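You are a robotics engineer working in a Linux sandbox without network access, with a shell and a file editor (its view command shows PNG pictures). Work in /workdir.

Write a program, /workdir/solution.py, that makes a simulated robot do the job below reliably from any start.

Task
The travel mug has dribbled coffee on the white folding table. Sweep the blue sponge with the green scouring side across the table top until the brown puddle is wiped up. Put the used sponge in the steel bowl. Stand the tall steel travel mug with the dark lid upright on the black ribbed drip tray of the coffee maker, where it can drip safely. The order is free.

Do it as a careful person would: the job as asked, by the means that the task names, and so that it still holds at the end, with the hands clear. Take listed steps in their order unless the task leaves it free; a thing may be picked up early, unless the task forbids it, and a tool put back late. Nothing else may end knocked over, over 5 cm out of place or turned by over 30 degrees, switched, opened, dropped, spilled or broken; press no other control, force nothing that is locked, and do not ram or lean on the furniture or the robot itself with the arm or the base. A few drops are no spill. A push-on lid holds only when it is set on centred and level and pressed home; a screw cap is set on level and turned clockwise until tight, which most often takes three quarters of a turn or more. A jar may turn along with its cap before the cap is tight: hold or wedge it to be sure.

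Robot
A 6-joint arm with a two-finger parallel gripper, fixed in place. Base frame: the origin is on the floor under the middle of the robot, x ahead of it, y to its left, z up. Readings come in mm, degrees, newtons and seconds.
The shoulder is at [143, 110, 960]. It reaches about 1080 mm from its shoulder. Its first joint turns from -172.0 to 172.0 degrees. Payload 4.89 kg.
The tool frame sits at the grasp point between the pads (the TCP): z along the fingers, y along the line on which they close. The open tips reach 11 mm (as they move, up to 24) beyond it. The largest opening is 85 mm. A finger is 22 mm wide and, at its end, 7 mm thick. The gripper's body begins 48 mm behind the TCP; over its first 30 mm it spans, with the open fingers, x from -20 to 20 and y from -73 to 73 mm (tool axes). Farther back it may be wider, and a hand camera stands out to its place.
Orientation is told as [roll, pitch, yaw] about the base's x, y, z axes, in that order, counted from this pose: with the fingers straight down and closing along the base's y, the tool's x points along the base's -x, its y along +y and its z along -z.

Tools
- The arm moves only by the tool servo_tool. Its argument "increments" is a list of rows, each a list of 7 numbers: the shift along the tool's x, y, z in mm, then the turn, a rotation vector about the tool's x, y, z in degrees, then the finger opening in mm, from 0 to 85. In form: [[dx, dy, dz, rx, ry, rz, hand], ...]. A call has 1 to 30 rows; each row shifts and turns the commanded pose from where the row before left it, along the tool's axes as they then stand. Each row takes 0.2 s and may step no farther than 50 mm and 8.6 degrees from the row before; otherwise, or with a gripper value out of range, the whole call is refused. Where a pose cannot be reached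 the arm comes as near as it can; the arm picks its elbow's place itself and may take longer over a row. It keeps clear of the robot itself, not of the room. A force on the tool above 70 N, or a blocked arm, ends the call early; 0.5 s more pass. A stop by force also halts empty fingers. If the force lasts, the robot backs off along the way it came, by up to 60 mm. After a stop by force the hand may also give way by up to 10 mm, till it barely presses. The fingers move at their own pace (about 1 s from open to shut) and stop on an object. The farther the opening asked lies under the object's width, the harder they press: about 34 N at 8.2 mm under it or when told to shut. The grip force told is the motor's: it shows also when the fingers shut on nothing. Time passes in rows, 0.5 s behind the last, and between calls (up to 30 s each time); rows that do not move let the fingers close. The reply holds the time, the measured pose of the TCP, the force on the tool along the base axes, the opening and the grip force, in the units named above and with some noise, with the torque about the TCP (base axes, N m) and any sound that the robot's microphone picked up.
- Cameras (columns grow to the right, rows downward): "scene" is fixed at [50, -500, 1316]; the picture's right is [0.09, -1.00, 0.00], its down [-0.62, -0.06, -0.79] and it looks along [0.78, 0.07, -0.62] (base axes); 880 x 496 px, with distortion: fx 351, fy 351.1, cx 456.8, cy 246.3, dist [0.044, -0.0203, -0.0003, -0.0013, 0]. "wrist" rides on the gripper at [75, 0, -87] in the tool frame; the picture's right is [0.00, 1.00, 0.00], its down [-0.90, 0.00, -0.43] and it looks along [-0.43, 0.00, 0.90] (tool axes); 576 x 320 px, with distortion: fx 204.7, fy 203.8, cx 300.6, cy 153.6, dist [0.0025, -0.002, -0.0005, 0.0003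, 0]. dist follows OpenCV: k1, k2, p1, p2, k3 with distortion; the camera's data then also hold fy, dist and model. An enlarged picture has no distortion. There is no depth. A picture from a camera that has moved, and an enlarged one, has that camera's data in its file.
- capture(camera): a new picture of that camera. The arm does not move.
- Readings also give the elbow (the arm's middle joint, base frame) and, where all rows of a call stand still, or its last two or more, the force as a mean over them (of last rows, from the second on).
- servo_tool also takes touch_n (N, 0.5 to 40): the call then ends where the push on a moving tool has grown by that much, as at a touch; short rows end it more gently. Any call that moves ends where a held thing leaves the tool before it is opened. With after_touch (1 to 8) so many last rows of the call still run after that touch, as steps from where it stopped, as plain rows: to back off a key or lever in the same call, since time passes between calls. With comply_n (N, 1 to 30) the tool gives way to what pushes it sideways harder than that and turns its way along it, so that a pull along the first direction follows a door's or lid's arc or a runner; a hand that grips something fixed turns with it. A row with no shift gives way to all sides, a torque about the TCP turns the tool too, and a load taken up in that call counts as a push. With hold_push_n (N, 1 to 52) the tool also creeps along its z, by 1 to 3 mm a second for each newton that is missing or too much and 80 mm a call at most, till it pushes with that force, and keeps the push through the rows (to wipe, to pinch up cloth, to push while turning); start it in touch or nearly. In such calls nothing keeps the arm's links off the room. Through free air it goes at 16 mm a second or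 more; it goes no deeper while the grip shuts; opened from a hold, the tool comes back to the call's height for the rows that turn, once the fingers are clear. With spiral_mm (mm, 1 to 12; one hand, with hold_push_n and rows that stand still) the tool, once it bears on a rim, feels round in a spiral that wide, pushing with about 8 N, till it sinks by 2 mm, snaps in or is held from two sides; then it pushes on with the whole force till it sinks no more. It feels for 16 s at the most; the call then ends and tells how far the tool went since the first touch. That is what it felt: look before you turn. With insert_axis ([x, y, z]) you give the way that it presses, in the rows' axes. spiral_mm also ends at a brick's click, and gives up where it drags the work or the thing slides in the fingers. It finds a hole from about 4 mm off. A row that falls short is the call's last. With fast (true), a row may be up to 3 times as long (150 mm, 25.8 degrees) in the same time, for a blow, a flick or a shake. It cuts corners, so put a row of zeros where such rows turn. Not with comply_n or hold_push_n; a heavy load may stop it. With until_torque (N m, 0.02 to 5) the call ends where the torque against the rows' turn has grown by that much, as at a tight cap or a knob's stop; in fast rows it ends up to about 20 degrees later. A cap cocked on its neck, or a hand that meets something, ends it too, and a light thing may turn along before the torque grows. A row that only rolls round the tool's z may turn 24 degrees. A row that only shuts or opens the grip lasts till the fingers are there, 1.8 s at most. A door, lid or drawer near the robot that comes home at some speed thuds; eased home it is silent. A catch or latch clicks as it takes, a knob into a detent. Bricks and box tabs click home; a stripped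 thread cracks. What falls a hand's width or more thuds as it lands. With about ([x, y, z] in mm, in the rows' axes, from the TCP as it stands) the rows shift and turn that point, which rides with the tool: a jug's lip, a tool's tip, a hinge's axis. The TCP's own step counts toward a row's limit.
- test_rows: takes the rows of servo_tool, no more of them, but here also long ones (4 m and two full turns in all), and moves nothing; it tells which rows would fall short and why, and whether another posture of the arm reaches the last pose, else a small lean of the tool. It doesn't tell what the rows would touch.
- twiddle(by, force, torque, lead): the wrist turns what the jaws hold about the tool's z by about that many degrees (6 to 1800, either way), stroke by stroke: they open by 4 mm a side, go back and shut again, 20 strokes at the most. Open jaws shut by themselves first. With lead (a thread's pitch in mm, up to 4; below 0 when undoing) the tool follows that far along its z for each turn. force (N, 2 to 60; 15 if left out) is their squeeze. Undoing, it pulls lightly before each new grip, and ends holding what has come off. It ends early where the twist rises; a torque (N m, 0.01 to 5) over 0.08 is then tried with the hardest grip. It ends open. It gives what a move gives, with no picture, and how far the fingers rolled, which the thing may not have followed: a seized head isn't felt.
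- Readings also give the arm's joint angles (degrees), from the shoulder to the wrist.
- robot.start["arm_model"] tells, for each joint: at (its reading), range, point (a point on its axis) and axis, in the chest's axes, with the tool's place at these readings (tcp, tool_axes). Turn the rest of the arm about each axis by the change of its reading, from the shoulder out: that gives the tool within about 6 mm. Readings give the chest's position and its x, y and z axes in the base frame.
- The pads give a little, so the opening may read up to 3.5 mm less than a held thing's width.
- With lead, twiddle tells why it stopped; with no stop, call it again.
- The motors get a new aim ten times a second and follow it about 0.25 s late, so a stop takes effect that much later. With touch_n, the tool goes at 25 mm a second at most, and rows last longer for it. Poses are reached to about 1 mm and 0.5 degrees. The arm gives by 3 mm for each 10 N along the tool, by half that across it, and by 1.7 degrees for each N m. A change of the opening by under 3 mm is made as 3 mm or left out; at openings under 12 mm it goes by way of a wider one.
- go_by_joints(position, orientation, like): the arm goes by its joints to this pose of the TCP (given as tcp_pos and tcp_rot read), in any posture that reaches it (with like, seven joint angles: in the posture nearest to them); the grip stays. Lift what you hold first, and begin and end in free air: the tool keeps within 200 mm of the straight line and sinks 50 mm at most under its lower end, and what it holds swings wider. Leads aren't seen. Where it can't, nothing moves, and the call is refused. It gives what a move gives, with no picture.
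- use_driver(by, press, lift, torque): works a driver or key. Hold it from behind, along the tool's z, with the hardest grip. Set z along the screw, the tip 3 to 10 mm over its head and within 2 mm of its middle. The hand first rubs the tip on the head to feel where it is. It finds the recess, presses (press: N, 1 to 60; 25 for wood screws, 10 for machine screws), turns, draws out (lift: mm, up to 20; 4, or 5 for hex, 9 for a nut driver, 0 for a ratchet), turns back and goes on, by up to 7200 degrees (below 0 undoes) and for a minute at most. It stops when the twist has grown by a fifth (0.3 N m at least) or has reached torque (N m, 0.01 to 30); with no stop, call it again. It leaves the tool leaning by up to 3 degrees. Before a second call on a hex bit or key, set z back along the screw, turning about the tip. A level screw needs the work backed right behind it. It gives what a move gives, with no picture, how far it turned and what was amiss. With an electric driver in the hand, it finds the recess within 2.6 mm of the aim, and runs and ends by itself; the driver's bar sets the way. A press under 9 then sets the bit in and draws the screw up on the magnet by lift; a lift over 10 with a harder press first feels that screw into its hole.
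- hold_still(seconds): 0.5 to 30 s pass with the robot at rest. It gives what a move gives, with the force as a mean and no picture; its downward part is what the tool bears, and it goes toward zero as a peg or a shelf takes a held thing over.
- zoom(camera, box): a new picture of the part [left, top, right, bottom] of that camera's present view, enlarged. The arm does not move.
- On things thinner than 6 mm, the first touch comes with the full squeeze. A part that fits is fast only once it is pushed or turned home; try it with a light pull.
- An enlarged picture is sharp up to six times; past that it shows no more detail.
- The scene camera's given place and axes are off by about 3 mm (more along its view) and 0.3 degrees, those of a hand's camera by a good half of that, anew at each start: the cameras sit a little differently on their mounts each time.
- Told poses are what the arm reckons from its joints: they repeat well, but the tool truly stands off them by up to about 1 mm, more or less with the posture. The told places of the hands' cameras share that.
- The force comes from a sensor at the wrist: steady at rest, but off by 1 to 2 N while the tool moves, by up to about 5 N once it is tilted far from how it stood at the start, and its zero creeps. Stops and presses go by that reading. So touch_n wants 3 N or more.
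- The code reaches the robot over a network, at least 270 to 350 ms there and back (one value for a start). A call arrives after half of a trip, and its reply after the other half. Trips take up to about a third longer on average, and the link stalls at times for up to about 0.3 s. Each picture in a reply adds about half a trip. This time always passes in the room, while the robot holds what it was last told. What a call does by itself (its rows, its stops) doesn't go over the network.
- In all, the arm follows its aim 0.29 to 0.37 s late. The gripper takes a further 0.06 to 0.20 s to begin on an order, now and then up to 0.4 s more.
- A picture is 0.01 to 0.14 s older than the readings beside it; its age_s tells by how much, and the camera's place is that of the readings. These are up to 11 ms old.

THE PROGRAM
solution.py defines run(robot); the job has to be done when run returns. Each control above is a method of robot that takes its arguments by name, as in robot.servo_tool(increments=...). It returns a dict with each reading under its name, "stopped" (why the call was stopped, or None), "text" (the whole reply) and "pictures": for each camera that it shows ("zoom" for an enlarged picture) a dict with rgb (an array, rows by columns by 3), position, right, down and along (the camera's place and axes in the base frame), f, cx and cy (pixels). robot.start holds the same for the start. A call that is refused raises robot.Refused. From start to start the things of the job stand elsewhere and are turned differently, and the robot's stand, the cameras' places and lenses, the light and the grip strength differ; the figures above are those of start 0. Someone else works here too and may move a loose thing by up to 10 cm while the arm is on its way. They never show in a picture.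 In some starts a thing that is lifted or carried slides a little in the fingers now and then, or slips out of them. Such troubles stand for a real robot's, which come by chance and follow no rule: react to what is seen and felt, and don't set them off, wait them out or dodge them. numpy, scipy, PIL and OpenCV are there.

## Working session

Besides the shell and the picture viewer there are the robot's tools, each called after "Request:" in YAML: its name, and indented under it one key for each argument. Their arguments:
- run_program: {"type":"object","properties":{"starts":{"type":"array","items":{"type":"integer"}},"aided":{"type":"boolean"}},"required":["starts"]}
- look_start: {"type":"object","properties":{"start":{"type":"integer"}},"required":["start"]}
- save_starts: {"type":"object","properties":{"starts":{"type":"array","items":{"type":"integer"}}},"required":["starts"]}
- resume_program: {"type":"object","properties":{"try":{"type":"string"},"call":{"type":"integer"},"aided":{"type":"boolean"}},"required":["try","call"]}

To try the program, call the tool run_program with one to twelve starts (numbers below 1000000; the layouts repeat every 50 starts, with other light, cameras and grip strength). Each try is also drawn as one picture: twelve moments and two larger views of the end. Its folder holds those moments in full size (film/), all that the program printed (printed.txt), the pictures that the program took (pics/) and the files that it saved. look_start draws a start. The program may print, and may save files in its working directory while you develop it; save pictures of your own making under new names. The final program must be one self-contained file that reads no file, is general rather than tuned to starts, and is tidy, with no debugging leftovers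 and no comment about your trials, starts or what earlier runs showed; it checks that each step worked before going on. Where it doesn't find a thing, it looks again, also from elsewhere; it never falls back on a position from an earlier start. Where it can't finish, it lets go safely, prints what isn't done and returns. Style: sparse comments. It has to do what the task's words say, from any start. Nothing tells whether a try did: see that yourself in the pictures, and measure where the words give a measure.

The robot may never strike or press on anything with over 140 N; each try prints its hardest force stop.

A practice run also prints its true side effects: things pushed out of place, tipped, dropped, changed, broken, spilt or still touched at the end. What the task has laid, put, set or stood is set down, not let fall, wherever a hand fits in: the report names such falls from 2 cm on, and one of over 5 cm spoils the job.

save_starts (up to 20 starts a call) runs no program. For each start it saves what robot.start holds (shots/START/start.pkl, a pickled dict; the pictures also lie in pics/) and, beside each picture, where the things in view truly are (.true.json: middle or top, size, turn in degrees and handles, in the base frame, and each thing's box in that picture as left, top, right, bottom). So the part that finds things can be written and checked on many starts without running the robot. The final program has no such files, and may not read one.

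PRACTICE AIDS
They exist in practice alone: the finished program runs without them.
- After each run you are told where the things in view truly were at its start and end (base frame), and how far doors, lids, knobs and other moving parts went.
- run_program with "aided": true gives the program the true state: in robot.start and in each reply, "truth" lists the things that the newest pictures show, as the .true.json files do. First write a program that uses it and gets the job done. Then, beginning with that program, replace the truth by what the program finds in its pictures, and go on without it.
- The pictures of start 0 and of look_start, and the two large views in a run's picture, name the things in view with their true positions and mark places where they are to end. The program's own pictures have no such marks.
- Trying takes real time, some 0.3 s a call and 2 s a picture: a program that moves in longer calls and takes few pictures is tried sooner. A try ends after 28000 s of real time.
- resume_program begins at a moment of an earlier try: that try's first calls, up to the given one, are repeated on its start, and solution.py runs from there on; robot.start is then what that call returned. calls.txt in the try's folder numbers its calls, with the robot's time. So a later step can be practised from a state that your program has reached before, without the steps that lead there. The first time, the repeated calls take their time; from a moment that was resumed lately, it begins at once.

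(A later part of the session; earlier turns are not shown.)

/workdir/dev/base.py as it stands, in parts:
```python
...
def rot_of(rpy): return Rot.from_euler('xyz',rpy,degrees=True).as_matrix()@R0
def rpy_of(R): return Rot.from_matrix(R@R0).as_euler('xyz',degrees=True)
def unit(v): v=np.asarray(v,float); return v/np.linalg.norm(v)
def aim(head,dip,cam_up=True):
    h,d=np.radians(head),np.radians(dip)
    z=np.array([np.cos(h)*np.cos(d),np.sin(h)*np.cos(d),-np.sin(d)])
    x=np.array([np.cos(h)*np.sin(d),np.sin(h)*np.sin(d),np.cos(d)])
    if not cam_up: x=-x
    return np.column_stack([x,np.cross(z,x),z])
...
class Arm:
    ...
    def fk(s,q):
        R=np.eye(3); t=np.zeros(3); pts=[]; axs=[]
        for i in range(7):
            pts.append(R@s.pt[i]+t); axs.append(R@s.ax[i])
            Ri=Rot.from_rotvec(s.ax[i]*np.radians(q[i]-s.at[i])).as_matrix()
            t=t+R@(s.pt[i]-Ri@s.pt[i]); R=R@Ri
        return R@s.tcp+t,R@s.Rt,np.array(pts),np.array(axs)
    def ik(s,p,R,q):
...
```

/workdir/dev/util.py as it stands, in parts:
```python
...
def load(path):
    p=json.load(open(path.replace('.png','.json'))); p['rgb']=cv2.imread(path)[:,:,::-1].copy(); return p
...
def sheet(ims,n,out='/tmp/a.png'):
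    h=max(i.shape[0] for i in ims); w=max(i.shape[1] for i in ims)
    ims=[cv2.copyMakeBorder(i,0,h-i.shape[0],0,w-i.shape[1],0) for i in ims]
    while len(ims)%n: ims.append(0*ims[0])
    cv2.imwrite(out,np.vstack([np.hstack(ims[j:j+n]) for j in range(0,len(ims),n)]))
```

```bash
cd /workdir/dev; cat > mv2.py <<'E'
import pickle
LOG=open('log.txt','w')
def log(*a): print(*a,file=LOG,flush=True)
def wrap(a): return (a+180)%360-180
def tr(r): return {t['name']:t for t in r['truth']}
class H:
    def __init__(s,robot):
        s.robot=robot; s.arm=Arm(robot.start); s.grip=85.; s.T={}; s.last={}; s.n=0; s.take(robot.start)
    def take(s,r):
        s.r=r; s.p=np.array(r['tcp_pos']); s.R=rot_of(r['tcp_rot']); s.q=np.array(r['joint angles']); s.note(r)
    def note(s,r):
        s.T.update(tr(r))
        for n in('sponge','steel bowl','travel mug'):
            if n in tr(r):
                t=s.T[n]; c=np.array(t['centre'])
                if n not in s.last or np.linalg.norm(c-s.last[n])>1.5:
                    log('    ##',n,c,'rel',np.round(s.R.T@(c-s.p),1),t.get('tilt'),t.get('top_z'))
                s.last[n]=c
    def look(s,tag,cam='wrist'):
        r=s.robot.capture(camera=cam); s.note(r)
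        pickle.dump((r['pictures'][cam],dict(s.T),s.r['tcp_pos'],s.r['tcp_rot']),open(f'v_{s.n:02d}_{tag}.pkl','wb')); s.n+=1
    def go(s,p=None,R=None,grip=None,step=40,deg=8,extra=0,**kw):
        p=s.p if p is None else np.array(p,float); R=s.R if R is None else R
        if grip is not None: s.grip=grip
        sw=Rot.align_vectors([R[:,2]],[s.R[:,2]])[0]
        tw=np.degrees(Rot.from_matrix((sw.as_matrix()@s.R).T@R).as_rotvec()[2])
        q,e=s.arm.ik(p,R,s.q+[0,0,0,0,0,0,tw])
        tw+=wrap(q[6])-q[6]
        n=int(max(1,np.ceil(np.linalg.norm(p-s.p)/step),np.ceil(np.hypot(np.degrees(sw.magnitude()),tw)/deg)))
        Rs=[Rot.from_rotvec(sw.as_rotvec()*i/n).as_matrix()@s.R@Rot.from_euler('z',tw*i/n,degrees=True).as_matrix() for i in range(n+1)]
        rows=[[*(Rs[i].T@(p-s.p)/n),*Rot.from_matrix(Rs[i].T@Rs[i+1]).as_rotvec(degrees=True),s.grip] for i in range(n)]
        rows+=[[0,0,0,0,0,0,s.grip]]*extra
        rows=[[float(x) for x in r] for r in rows]
        for i in range(0,len(rows),30):
            r=s.robot.servo_tool(increments=rows[i:i+30],**kw)
            if r['stopped']: break
        log('go',np.round(p,1),'err',np.round(np.array(r['tcp_pos'])-p,1),np.round(Rot.from_matrix(R.T@rot_of(r['tcp_rot'])).as_rotvec(degrees=True),1),'q',np.round(r['joint angles']).astype(int),'F',r['wrist_force'],'gap',r['finger_gap'],r['gripper_force'],'t',r['time_s'],(r['stopped'] or '')[:80])
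        s.take(r); return r
    def joints(s,q):
        p,R,_,_=s.arm.fk(q)
        try: r=s.robot.go_by_joints(position=p.tolist(),orientation=rpy_of(R).tolist(),like=[float(x) for x in q])
        except s.robot.Refused as e: log('refused',e); return False
        log('joints',np.round(q),np.round(p),'->',r['joint angles'],r['tcp_pos'],r['time_s'],r['stopped']); s.take(r); return True
E
cat > ex4.py <<'E'
def run(robot):
    h=H(robot); T=h.T; look=h.look
    o=np.array(T['coffee maker drip tray']['top']); o[2]=0
    W=lambda u,v,z:o+u*U+v*V+z*Z
    h.go([450,-350,1080],aim(-45,90,False)); look('over')
    h.go([590,-210,1080],aim(-45,90,False)); look('over2')
    for k in range(3):
        s=T['sponge']; c=np.array(s['corners']); e1,e2=c[1]-c[0],c[2]-c[1]
        e=e1 if np.linalg.norm(e1[:2])>np.linalg.norm(e2[:2]) else e2
        hd=(np.degrees(np.arctan2(e[1],e[0]))+45+90)%180-90-45
        p=np.array(s['centre']); R=aim(hd,90,False)
        if k==0: h.go([p[0],p[1],900]-50*V,R)
        h.go([p[0],p[1],810],R); look('sponge')
        if np.linalg.norm(np.array(T['sponge']['centre'])-p)<3: break
    h.go([p[0],p[1],754],step=15)
    h.go(grip=42,extra=2)
    h.go([p[0],p[1],790],step=15)
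    R=aim(-135,90,True)
    h.go(W(440,-280,800),R); look('held')
    h.go(W(450,-280,750),step=15)
    for d in(150,-150,150): h.go(h.p+d*V+3*Z,step=15) if 0 else h.go(np.r_[(h.p+d*V)[:2],h.p[2]],step=15)
    h.go(W(440,-200,870),step=20); look('wiped')
    for k in range(3):
        b=np.array(T['steel bowl']['centre']); b[2]=0
        q1=np.degrees(np.arctan2(b[1],b[0]-60))-8
        for dip in range(85,30,-5):
            R=aim(q1-22,dip,True); c=b+[0,0,800]
            if all(h.arm.ik(c+d*R[:,2]+15*unit(b-[60,0,0]),R,[q1,40,0,60,110,90,-158])[1]<0.1 for d in(35,-70)): break
        log('dip',dip)
        f=unit(R[:,2]*[1,1,0])
        if k==0: h.go(W(440,-200,900),aim(q1-22,90,True))
        h.go(b-110*f+[0,0,900],R); look('bowl')
        if np.linalg.norm(np.array(T['steel bowl']['centre'])[:2]-b[:2])<3: break
    h.go(c-60*R[:,2]); look('bowl2')
    h.go(c+10*R[:,2],step=15); h.go(c+55*R[:,2],step=4,touch_n=3)
    h.go(grip=66,extra=1)
    h.go(c-70*R[:,2],step=25); h.go(b-90*f+[0,0,920]); look('inbowl')
    h.go([450,-350,1080],aim(-45,90,False),grip=85); look('over3')
    R=aim(-45,0,True); p=W(330,-150,1050)
    q,e=h.arm.ik(p,R,[-55,0,0,110,20,-90,0]); log(q,e)
    if not h.joints(q):
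        q0=h.q.copy()
        for t in(0.35,0.7,1): h.joints(q0+(q-q0)*t)
    h.go(W(0,-200,980),aim(-45,25,True)); look('tray')
    h.go(W(0,-130,930),aim(-45,25,True)); look('tray2')
    m=np.array(T['travel mug']['centre']); m[2]=0
    h.go(m-170*V+[0,0,980],aim(-45,25,True))
    h.go(m-100*V+[0,0,960],aim(-45,30,True)); look('mugtop')
    for k in range(3):
        m=np.array(T['travel mug']['centre']); m[2]=0
        h.go(m-110*V+[0,0,900],aim(-45,10,True)); look('mug10')
        h.go(m-80*V+[0,0,845],aim(-45,0,True)); look('mug0')
        if np.linalg.norm(np.array(T['travel mug']['centre'])[:2]-m[:2])<3: break
    R=aim(-45,0,True)
    h.go(m+[0,0,845],R,step=10,touch_n=5); look('mugin')
    h.go(grip=55,extra=2); look('mugheld')
    h.go(m+[0,0,858],R,step=5)
    h.go(W(220,-70,858),R,step=20)
    h.go(W(150,-170,858),R,step=20)
    h.go(W(150,-170,953),R,step=20); h.go(W(0,-120,953),R,step=20); look('mugheld1')
    h.go(W(0,-10,953),R,step=10,touch_n=6); look('mugheld2'); look('s','scene')
    h.go(W(0,-10,925),R,step=3,touch_n=4)
    h.go(grip=85,extra=2)
    h.go(h.p-110*V,step=15); look('done')
E
cat base.py mv2.py ex4.py > ../solution.py
```

```text
(no output)
```

Request:
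run_program:
  starts: [4,25]
  aided: true

```text
start 4: the program ran to its end; ended at 111 s after 60 calls; force stops 0; side effects: sponge tipped; sponge was dropped, not set down; picture: runs/007_start4/film.png
truly, at the start (base frame, mm): sponge middle [421.0, -425.0, 736.0]; steel bowl middle [778.0, -222.0, 760.0], turned 129.0 degrees; travel mug middle [622.0, -523.0, 806.0], turned 135.0 degrees; coffee maker drip tray top [357.0, -724.0, 820.0], turned -135.0 degrees; travel mug lid middle [622.0, -523.0, 874.0], turned 135.0 degrees
truly, at the end (base frame, mm): sponge middle [308.0, -411.0, 736.0]; steel bowl middle [778.0, -222.0, 760.0], turned 129.0 degrees; travel mug middle [351.0, -717.0, 900.0], turned 135.0 degrees; travel mug lid middle [351.0, -717.0, 969.0], turned 137.0 degrees; coffee maker lid middle [356.0, -723.0, 1128.0], turned to -0.0 degrees (shut 0.0, open 80.0); pod coffee maker middle [363.0, -807.0, 971.0], turned -135.0 degrees; coffee pod middle [258.0, -760.0, 750.0], turned -151.0 degrees; pod drawer middle [343.0, -795.0, 735.0], slid to 0.0 (shut 0.0, open 240.0); pod drawer stand middle [371.0, -824.0, 759.0], turned -135.0 degrees; coffee maker water tank middle [343.0, -913.0, 932.0], turned -135.0 degrees; medium cup key middle [428.0, -795.0, 1146.0], slid to -0.0 (shut 0.0, open 2.0); large cup key middle [395.0, -828.0, 1146.0], slid to -0.0 (shut 0.0, open 2.0); small cup key middle [462.0, -762.0, 1146.0], slid to -0.0 (shut 0.0, open 2.0); coffee maker power key middle [506.0, -795.0, 1146.0], slid to -0.0 (shut 0.0, open 2.0); silicone trivet middle [580.0, -523.0, 723.0], turned 135.0 degrees; can of dog food chicken middle [189.0, -1035.0, 970.0], turned -113.0 degrees
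truly, parts that move: coffee maker lid turns from 0 (shut) to 80 (open) degrees: -0 at the start, -0 to -0 on the way, -0 at the end; small cup key slides from 0 (shut) to 2 (open) mm: -0 at the start, -0 to -0 on the way, -0 at the end; medium cup key slides from 0 (shut) to 2 (open) mm: -0 at the start, -0 to -0 on the way, -0 at the end; microwave time dial turns from 0 (shut) to 270 (open) degrees: 0 at the start, 0 to 0 on the way, 0 at the end; microwave start key slides from 0 (shut) to 2 (open) mm: -0 at the start, -0 to -0 on the way, -0 at the end; pod drawer slides from 0 (shut) to 240 (open) mm: 0 at the start, 0 to 0 on the way, 0 at the end; microwave stop key slides from 0 (shut) to 2 (open) mm: -0 at the start, -0 to -0 on the way, -0 at the end; coffee maker power key slides from 0 (shut) to 2 (open) mm: -0 at the start, -0 to -0 on the way, -0 at the end

start 25: the program ran to its end; ended at 108 s after 60 calls; force stops 0; side effects: none; picture: runs/007_start25/film.png
truly, at the start (base frame, mm): sponge middle [274.0, -501.0, 736.0]; steel bowl middle [955.0, -436.0, 760.0], turned 122.0 degrees; travel mug middle [693.0, -594.0, 806.0], turned 135.0 degrees; coffee maker drip tray top [428.0, -795.0, 820.0], turned -135.0 degrees; coffee maker lid middle [426.0, -793.0, 1128.0], turned to -0.0 degrees (shut 0.0, open 80.0); travel mug lid middle [693.0, -594.0, 874.0], turned 135.0 degrees; small cup key middle [532.0, -832.0, 1146.0], slid to -0.0 (shut 0.0, open 2.0)
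truly, at the end (base frame, mm): sponge middle [968.0, -455.0, 763.0]; steel bowl middle [956.0, -438.0, 760.0], turned 122.0 degrees; travel mug middle [420.0, -787.0, 900.0], turned 135.0 degrees; travel mug lid middle [420.0, -787.0, 968.0], turned 135.0 degrees; coffee pod middle [379.0, -781.0, 750.0], turned 172.0 degrees; coffee maker lid middle [426.0, -793.0, 1128.0], turned to -0.0 degrees (shut 0.0, open 80.0); coffee pod middle [329.0, -831.0, 750.0], turned -151.0 degrees; pod coffee maker middle [433.0, -878.0, 971.0], turned -135.0 degrees; coffee pod middle [279.0, -881.0, 750.0], turned -114.0 degrees; pod drawer middle [413.0, -866.0, 735.0], slid to 0.0 (shut 0.0, open 240.0); pod drawer stand middle [442.0, -894.0, 759.0], turned -135.0 degrees; coffee maker water tank middle [414.0, -984.0, 932.0], turned -135.0 degrees; medium cup key middle [499.0, -866.0, 1146.0], slid to -0.0 (shut 0.0, open 2.0); large cup key middle [466.0, -899.0, 1146.0], slid to -0.0 (shut 0.0, open 2.0); small cup key middle [532.0, -832.0, 1146.0], slid to -0.0 (shut 0.0, open 2.0); silicone trivet middle [651.0, -594.0, 723.0], turned 135.0 degrees
truly, parts that move: coffee maker lid turns from 0 (shut) to 80 (open) degrees: -0 at the start, -0 to -0 on the way, -0 at the end; small cup key slides from 0 (shut) to 2 (open) mm: -0 at the start, -0 to -0 on the way, -0 at the end; microwave time dial turns from 0 (shut) to 270 (open) degrees: 0 at the start, 0 to 0 on the way, 0 at the end; microwave start key slides from 0 (shut) to 2 (open) mm: -0 at the start, -0 to -0 on the way, -0 at the end; pod drawer slides from 0 (shut) to 240 (open) mm: 0 at the start, 0 to 0 on the way, 0 at the end; medium cup key slides from 0 (shut) to 2 (open) mm: -0 at the start, -0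 to -0 on the way, -0 at the end; large cup key slides from 0 (shut) to 2 (open) mm: -0 at the start, -0 to -0 on the way, -0 at the end
```

```bash
cd /workdir/runs; f(){ sed -e 's/  */ /g; s/\[ /[/g' | cut -c1-200; }; f < 007_start4/log.txt | sed -n '4,62p'; echo; f < 007_start25/log.txt | grep -A14 -m1 dip
```

```text
go [450. -350. 1080.] err [-0.2 -0.7 0.2] [-0.1 0.3 0.3] q [-57 3 0 96 99 90 -12] F [0.7, 0.1, 0.5] gap 85.1 0.0 t 2.0 
go [590. -210. 1080.] err [-0.3 1.8 -0.5] [0.1 -0.3 -0.3] q [-35 9 0 90 99 90 10] F [0.2, -0.6, 0.2] gap 85.1 0.1 t 4.5 
go [385.6 -389.6 900. ] err [-0.1 -0.7 -0.8] [0.1 0.3 0.3] q [-66 11 0 116 127 90 43] F [0.7, 0.2, 0.0] gap 85.1 0.1 t 7.7 
go [421. -425. 810.] err [0.3 -0.1 0.8] [-0.1 0. -0.3] q [-64 25 0 113 138 90 44] F [0.5, -0.3, 0.3] gap 85.1 0.0 t 9.3 
go [421. -425. 754.] err [-0.1 0. -0.2] [-0.1 -0.1 -0. ] q [-64 32 0 115 146 90 44] F [0.7, 0.0, 0.6] gap 85.1 0.1 t 11.4 
go [420.9 -425. 753.8] err [0. -0.6 2.2] [-0.1 -0.1 -0. ] q [-64 31 0 115 146 90 44] F [0.6, 0.6, 5.0] gap 43.5 6.9 t 14.1 
go [421. -425. 790.] err [0.3 0.8 -1.7] [0. 0. 0.] q [-64 28 0 114 142 90 44] F [0.2, -0.4, -0.2] gap 43.2 5.0 t 15.8 
 ## sponge [421. -424. 763.] rel [0.2 -0.5 25.3] None 782.0
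go [470.1 -214.9 800. ] err [0.6 0.1 -0.9] [-0.1 -0. 0.1] q [-44 17 0 129 146 90 -89] F [-0.2, -0.1, -0.8] gap 43.2 5.5 t 20.8 
 ## sponge [471. -214. 774.] rel [-0.8 0.3 25.1] None 792.0
go [477.2 -207.8 750. ] err [0.1 -1. 3.4] [-0. 0.2 0.1] q [-43 24 0 130 154 90 -88] F [-1.6, -2.1, 8.2] gap 44.2 8.3 t 23.0 
 ## sponge [476. -209. 736.] rel [1. 0.7 17.4] None 752.0
go [583.4 -314.9 753.4] err [-0.4 1.4 -1.3] [-0.3 -0.2 -0.1] q [-44 36 0 105 141 90 -88] F [-2.9, 2.4, 7.1] gap 44.2 7.6 t 26.0 
 ## sponge [581. -311. 736.] rel [-0.3 3.1 16.1] None 753.0
go [476.9 -207.4 752.1] err [2.8 -1.5 -0.2] [0.8 0. 0.1] q [-43 25 0 130 154 90 -88] F [2.5, -3.4, 6.7] gap 44.2 8.0 t 29.0 
 ## sponge [482. -211. 736.] rel [-0.2 -3. 15.9] None 753.0
go [585.8 -315. 751.9] err [-1.8 2.3 -1.9] [-0.9 0. -0.1] q [-44 37 0 105 141 90 -88] F [-2.7, 3.3, 9.5] gap 44.2 8.4 t 31.9 
 ## sponge [582. -310. 735.] rel [-0.5 3.2 15. ] None 753.0
go [526.7 -271.5 870. ] err [0.6 0.7 -2.4] [0.4 -0. 0.1] q [-44 17 0 113 131 90 -89] F [0.9, -0.1, -0.5] gap 43.2 5.4 t 34.3 
 ## sponge [527. -271. 842.] rel [0.4 0. 25.6] None 861.0
dip 85
go [526.7 -271.5 900. ] err [0.1 0.4 -0.5] [-0.4 -0. 2. ] q [-44 14 0 112 126 90 -175] F [-0.4, -1.2, -0.8] gap 43.2 5.1 t 38.1 
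 ## sponge [527. -271. 874.] rel [0.1 -0.4 25.5] None 893.0
go [703.2 -141.3 900. ] err [-0.3 0.8 0.3] [0.3 -0. -0.1] q [-23 27 0 95 126 92 -156] F [-0.4, -0.1, 1.0] gap 43.2 5.1 t 41.1 
 ## sponge [705. -142. 875.] rel [0.3 -0.4 25.4] None 895.0
go [774.4 -218.2 859.8] err [0.3 -0. -0.4] [-0.2 0. 0. ] q [-27 40 0 79 124 92 -160] F [-0.2, 0.2, 0.1] gap 43.2 5.2 t 44.0 
 ## sponge [776. -219. 834.] rel [-0.7 -0.4 25.4] None 854.0
go [778.6 -222.6 790. ] err [0.1 -0.2 0.3] [0. 0. 0.] q [-27 46 0 80 131 92 -160] F [-0.4, -0.1, 0.4] gap 43.2 5.1 t 46.5 
 ## sponge [780. -224. 765.] rel [-0.4 -0.1 25.4] None 785.0
go [781.3 -225.5 745.2] err [-1.1 1.9 27.9] [0. 0. 0.] q [-27 48 0 80 133 92 -160] F [-1.0, 0.3, 2.4] gap 43.2 6.2 t 48.7 stopped in row 7: the force on the tool changed by as much as was asked; the c
 ## sponge [781. -225. 751.] rel [-0.4 0.4 22.2] None 772.0
go [780.2 -223.6 773.1] err [0.1 -0.2 -1.2] [0. 0.1 -0. ] q [-27 48 0 80 133 92 -160] F [-0.5, 0.2, 0.8] gap 66.6 0.1 t 50.5 
 ## sponge [781. -224. 754.] rel [-1. -0.3 17.9] None 775.0
go [773.9 -217.5 869.7] err [-0.8 0. 1.1] [0. 0. 0.] q [-27 39 0 79 123 92 -160] F [-0.3, -0.4, 0.4] gap 66.6 0.1 t 52.2 
 ## sponge [776. -217. 837.] rel [-1.4 -2.4 33.8] None 861.0
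go [716.8 -156. 920. ] err [-0.4 -0.3 -0.5] [0. 0.1 -0. ] q [-24 28 0 90 123 92 -157] F [-0.3, -0.7, -0.3] gap 66.6 0.0 t 53.7 
 ## sponge [720. -156. 886.] rel [-0.8 -2.8 33.6] None 910.0
go [450. -350. 1080.] err [1.4 -0.8 0.9] [0.1 0.2 -0.2] q [-57 3 0 96 99 90 -12] F [-0.6, 0.1, 0.0] gap 85.1 0.1 t 59.8 
 ## sponge [442. -361. 1052.] rel [-0.6 -13.8 28.9] None 1076.0
 ## sponge [442. -361. 1050.] rel [-0.6 -13.8 30.9] None 1074.0
[-6.40161688e+01 -1.46374722e+00 0.00000000e+00 1.28295705e+02
 3.68266214e+01 -7.09845868e+01 -1.30113222e-03] 0.0018302871349697247
joints [-64. -1. 0. 128. 37. -71. -0.] [484. -385. 1050.] -> [-64.0, -1.4, 0.0, 128.2, 36.7, -71.0, 0.1] [484.9, -384.9, 1050.1] 64.6 None
 ## sponge [438. -484. 736.] rel [-313.9 103.7 37.1] None 752.0
go [215.6 -582.6 980. ] err [-1.1 -0.5 0.4] [-0.1 0. -0.2] q [-108 20 0 102 -14 -36 -40] F [-2.9, 1.2, 3.3] gap 85.1 0.1 t 67.4 
go [265.1 -632.1 930. ] err [1. 0.8 0. ] [0.1 0.1 0.2] q [-100 28 0 97 -4 -42 -31] F [-2.9, 2.0, 2.7] gap 85.1 0.0 t 69.5 
go [501.8 -402.8 980. ] err [-0.4 -0. -0.7] [-0.2 0.1 -0.2] q [-62 9 0 113 6 -75 -7] F [-3.3, 0.9, 3.1] gap 85.1 0.0 t 72.9 
go [551.3 -452.3 960. ] err [0.4 0.4 -0.3] [0.4 -0.2 -0.2] q [-59 20 0 99 -2 -78 -7] F [-2.5, 1.8, 2.4] gap 85.1 0.1 t 74.2 
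go [544.2 -445.2 900. ] err [0.3 0.5 0.2] [-0.4 0. 0.2] q [-60 24 0 118 41 -76 -2] F [-2.8, 1.8, 3.0] gap 85.1 0.1 t 76.3 
go [565.4 -466.4 845. ] err [-0.4 0.5 0.1] [0.1 0.1 -0.1] q [-59 37 0 118 65 -76 0] F [-3.8, 0.6, 2.7] gap 85.1 0.1 t 78.2 
go [622. -523. 845.] err [0.6 -1. -0.1] [0.1 0. -0.1] q [-57 43 0 103 56 -78 0] F [-3.9, 1.8, 3.1] gap 85.1 0.0 t 82.8 
go [622.6 -524. 844.9] err [-0.1 0.2 0.2] [0. -0. 0.1] q [-57 43 0 103 56 -78 0] F [-3.4, 2.6, 3.4] gap 70.7 32.9 t 85.4 
go [622. -523. 858.] err [1.1 -0.1 0. ] [-0. 0. 0.] q [-57 42 0 103 55 -78 0] F [-3.5, 2.2, 0.7] gap 70.7 33.3 t 87.5 
 ## travel mug [622. -523. 819.] rel [-39. 0.7 -0.8] 1 None
go [463.1 -518.9 858. ] err [-0.3 0.2 0.1] [0.2 0.1 0. ] q [-75 33 0 122 66 -60 0] F [-3.5, 2.2, 0.7] gap 69.1 32.8 t 90.4 
 ## sponge [393. -465. 736.] rel [-121.9 11.1 -87.6] None 752.0
 ## travel mug [463. -519. 813.] rel [-45.1 0.1 0.3] 0 None
go [342.9 -497.7 858. ] err [0.3 0.8 -0.4] [-0.4 -0. 0. ] q [-94 29 0 135 73 -42 0] F [-3.9, 1.5, 0.9] gap 69.1 32.7 t 92.7 
 ## sponge [308. -411. 736.] rel [-121.6 -35.3 -85.9] None 752.0

dip 55
go [597.7 -342.5 900. ] err [0.5 -0. -0.3] [-0. -0. 0.] q [-45 26 0 95 121 90 -169] F [-0.7, 0.6, -0.1] gap 43.2 5.5 t 35.6 
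 ## sponge [598. -343. 874.] rel [0.3 0.4 25.7] None 893.0
go [893.4 -344.8 900. ] err [-0.1 0.3 0.2] [0. 0.1 0.3] q [-27 53 0 63 147 106 -155] F [0.6, 0.5, -0.5] gap 43.2 5.0 t 38.9 
 ## sponge [901. -357. 880.] rel [0.4 0.6 25. ] None 918.0
go [935.7 -407.5 849.1] err [0.7 0.8 -0.1] [-0. -0. -0.1] q [-29 66 0 45 143 105 -157] F [0.3, 0.9, -0.7] gap 43.2 4.8 t 41.6 
 ## sponge [945. -420. 828.] rel [0.9 0.3 26.3] None 867.0
go [958.2 -440.8 791.8] err [-0.8 -0. 0.1] [0. 0. 0.1] q [-30 77 0 31 140 104 -158] F [0.0, 0.4, -0.5] gap 43.2 5.0 t 43.9 
 ## sponge [966. -454. 771.] rel [0.9 0.3 26.2] None 810.0
go [972.7 -462.1 754.9] err [-10. 14.8 25. ] [0. 0. 0.] q [-31 80 0 26 139 104 -158] F [0.4, 0.2, 1.5] gap 43.2 5.8 t 46.0 stopped in row 6: the force on the tool changed by as much as was asked; the 
 ## sponge [970. -459. 762.] rel [1. 0.5 22.6] None 801.0
 ## steel bowl [956. -438. 760.] rel [-20.8 0.4 9.7] 0 None
go [962.7 -447.3 779.9] err [0.1 0.2 -1. ] [0. 0. 0.] q [-31 80 0 26 139 104 -158] F [0.6, -0.2, -0.6] gap 66.3 0.0 t 47.7 
 ## sponge [968. -456. 764.] rel [-0.1 0.7 18.1] None 803.0
go [932.5 -402.7 857.3] err [-0. -2.2 0.2] [-0. -0.2 -0.1] q [-29 65 0 46 143 105 -157] F [0.9, 0.1, -0.9] gap 66.3 0.1 t 50.2 
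```

```bash
cd /workdir/dev; python3 - <<'E'
from util import *
ims=[]
for f in sorted(glob.glob('/workdir/runs/007_start25/v_*.pkl')):
    p=pickle.load(open(f,'rb'))[0]; im=cv2.resize(p['rgb'][:,:,::-1],(400,222),interpolation=cv2.INTER_AREA).copy()
    cv2.putText(im,f.split('/')[-1][2:-4],(5,18),0,0.55,(255,0,255),2); ims.append(im)
sheet(ims,4)
E
f(){ sed -e 's/  */ /g; s/\[ /[/g' | cut -c1-170; }; f < ../runs/007_start25/log.txt | tail -17
```

```text
go [694.1 -594.4 845.1] err [-0.1 -0.1 0.1] [0. 0. -0.] q [-55 52 0 83 45 -80 0] F [0.1, -1.1, -0.7] gap 70.8 39.7 t 82.5 
go [693. -594. 858.] err [0.3 0.4 0. ] [-0.3 0. 0.1] q [-55 51 0 83 44 -80 0] F [1.0, -1.3, -2.7] gap 70.8 40.2 t 84.4 
 ## travel mug [692. -593. 819.] rel [-39. 0.6 -1.4] 0 None
go [534.1 -589.9 858. ] err [-0.6 -0.6 1. ] [0.2 -0. 0.1] q [-69 41 0 105 55 -65 0] F [1.0, -0.9, -3.4] gap 70.8 39.7 t 86.9 
 ## travel mug [533. -590. 820.] rel [-39. 0.1 -0.7] 0 None
go [413.9 -568.7 858. ] err [-0.1 -0.3 0.1] [0.2 -0. -0.4] q [-83 35 0 119 64 -52 0] F [1.1, -1.7, -3.0] gap 70.8 40.2 t 89.4 
 ## travel mug [413. -569. 819.] rel [-39.1 0.3 -0.5] 1 None
go [413.9 -568.7 953. ] err [0.1 -1.1 0.3] [0.1 -0.1 0.1] q [-83 23 0 117 49 -52 0] F [1.1, -1.1, -3.0] gap 70.8 40.1 t 91.2 
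 ## travel mug [413. -569. 914.] rel [-39.3 0.2 -1.2] 0 None
go [343.1 -710.1 953. ] err [0.3 1. 0. ] [-0.4 -0.1 0.1] q [-92 34 0 97 41 -43 0] F [0.3, -1.8, -1.9] gap 70.8 39.2 t 94.6 
 ## travel mug [343. -709. 914.] rel [-39. 0.3 -0.3] 0 None
go [420.9 -787.9 953. ] err [-0. 0.5 0. ] [0.2 0.3 -0.2] q [-85 45 0 78 33 -50 0] F [-0.1, -0.9, -2.9] gap 70.8 40.3 t 100.3 
 ## travel mug [420. -787. 914.] rel [-39. 0.2 -1.1] 0 None
go [420.9 -787.9 925. ] err [-0. 0.6 14.4] [0.2 0.4 -0.2] q [-85 46 0 78 34 -50 0] F [0.2, -1.8, -0.5] gap 70.8 39.9 t 103.4 stopped in row 7: the force on the tool chang
 ## travel mug [420. -787. 900.] rel [-39.4 0.3 -1.1] 0 None
go [420.9 -787.3 939.4] err [0. 0. 0.] [-0. 0. 0.] q [-85 46 0 78 34 -50 0] F [0.3, -1.5, 0.0] gap 85.2 0.1 t 105.3 
go [343.1 -709.5 939.4] err [0.3 -0.4 0.8] [-0.1 -0. -0. ] q [-92 35 0 98 44 -42 0] F [0.5, -1.4, -0.9] gap 85.2 0.0 t 107.7 
```

View /tmp/a.png

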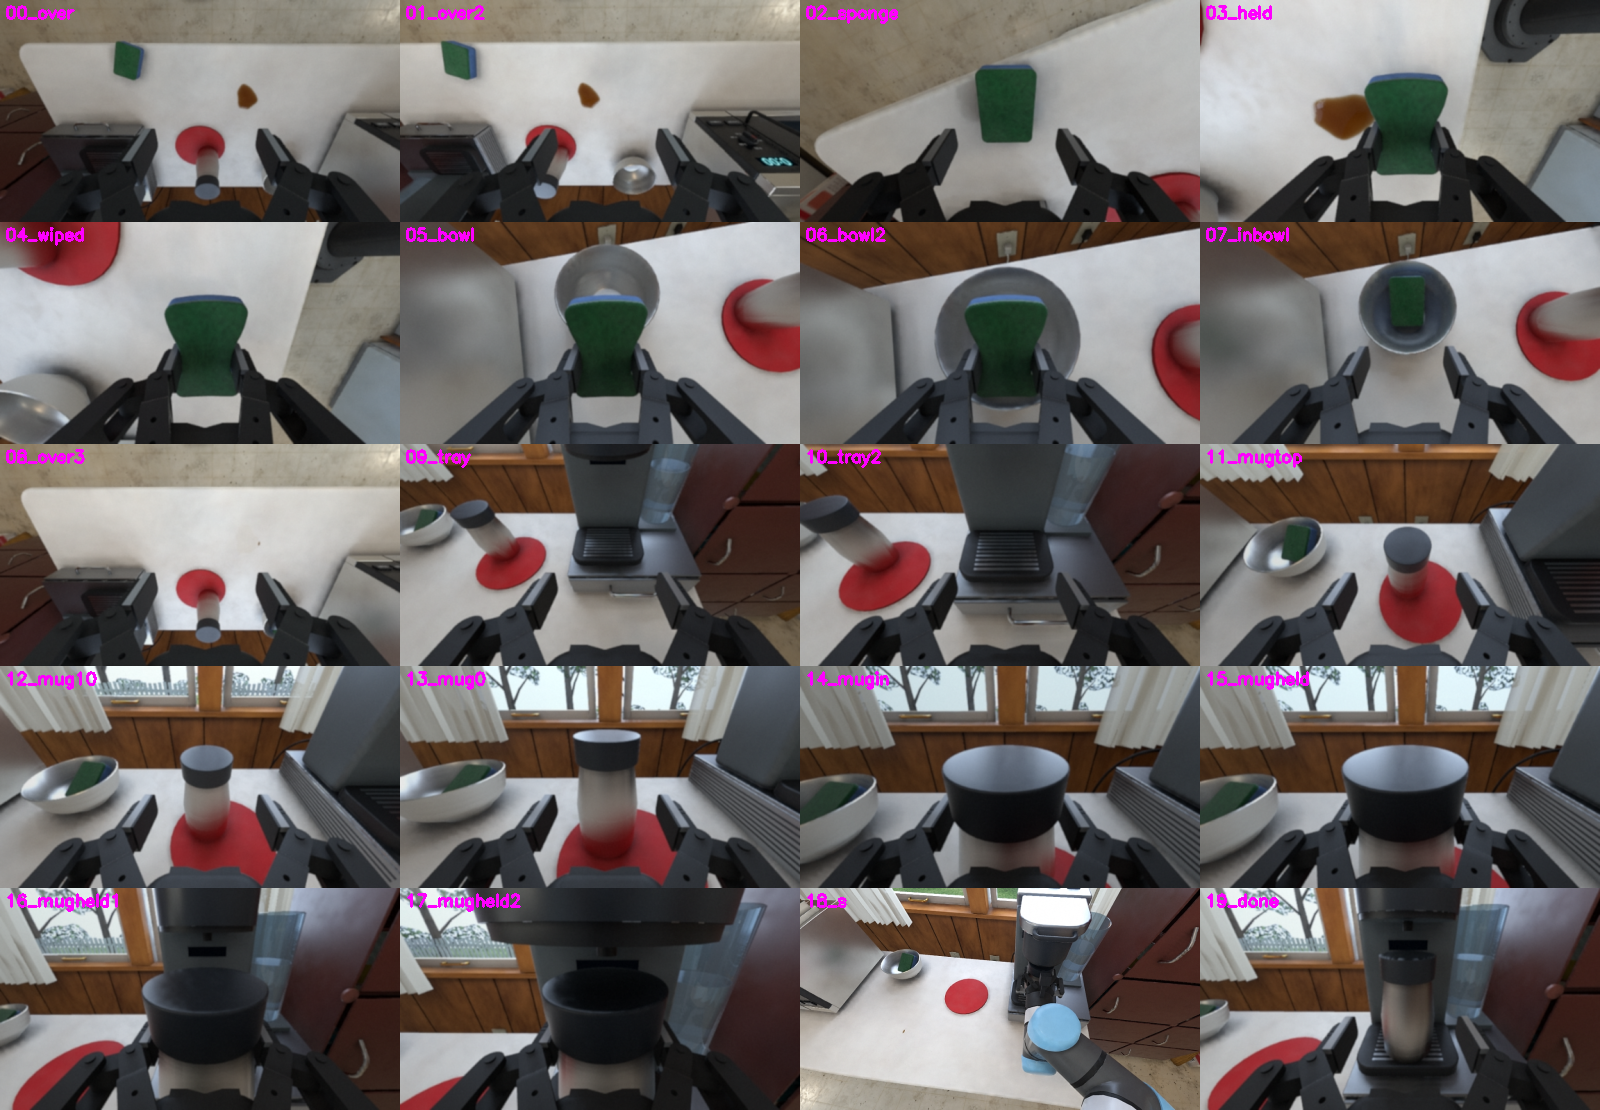

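```bash
cd /workdir/dev; python3 - <<'E'
s=open('mv2.py').read()
s=s.replace("""    def look(s,tag,cam='wrist'):
        r=s.robot.capture(camera=cam); s.note(r)
        pickle.dump((r['pictures'][cam]""","""    def look(s,tag,cam='wrist',box=None):
        r=s.robot.capture(camera=cam) if box is None else s.robot.zoom(camera=cam,box=box); s.note(r)
        pickle.dump((r['pictures'][cam if box is None else 'zoom']""")
open('mv2.py','w').write(s)
s=open('ex4.py').read()
s=s.replace("""    h.go([450,-350,1080],aim(-45,90,False)); look('over')
    h.go([590,-210,1080],aim(-45,90,False)); look('over2')
""","""    P=lambda a,r,z:[60+r*np.cos(np.radians(a)),r*np.sin(np.radians(a)),z]
    h.go(P(-25,540,1100),aim(-30,72,False)); look('s1')
    h.go(P(-60,500,1080),aim(-55,72,False)); look('s2'); look('s2z',box=[130,50,418,210])
""")
s=s.replace("""    for d in(150,-150,150): h.go(h.p+d*V+3*Z,step=15) if 0 else h.go(np.r_[(h.p+d*V)[:2],h.p[2]],step=15)
    h.go(W(440,-200,870),step=20); look('wiped')
""","""    for u,v in((450,-130),(430,-130),(430,-280),(470,-280),(470,-130)): h.go(W(u,v,h.p[2]+0.5),step=20)
    h.go(W(450,-200,920)-75*R[:,0],R,step=20); look('wiped',box=[170,0,430,144])
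""")
s=s.replace("h.go(grip=66,extra=1)","h.go(grip=85,extra=1)").replace("h.go(W(440,-200,900),aim(q1-22,90,True))","h.go(W(440,-200,900),aim(q1-22,90,True))")
s=s.replace("    h.go(W(0,-200,980),aim(-45,25,True)); look('tray')\n    h.go(W(0,-130,930),aim(-45,25,True)); look('tray2')\n","    h.go(W(60,-160,950),aim(-55,25,True)); look('tray')\n")
s=s.replace("look('mugin')","").replace("; look('s','scene')","").replace("look('mugheld1')","").replace("look('over3')","").replace("look('held')","").replace("; \n","\n")
open('ex4.py','w').write(s)
E
cat base.py mv2.py ex4.py > ../solution.py; python3 -m py_compile ../solution.py
```

```text
(no output)
```

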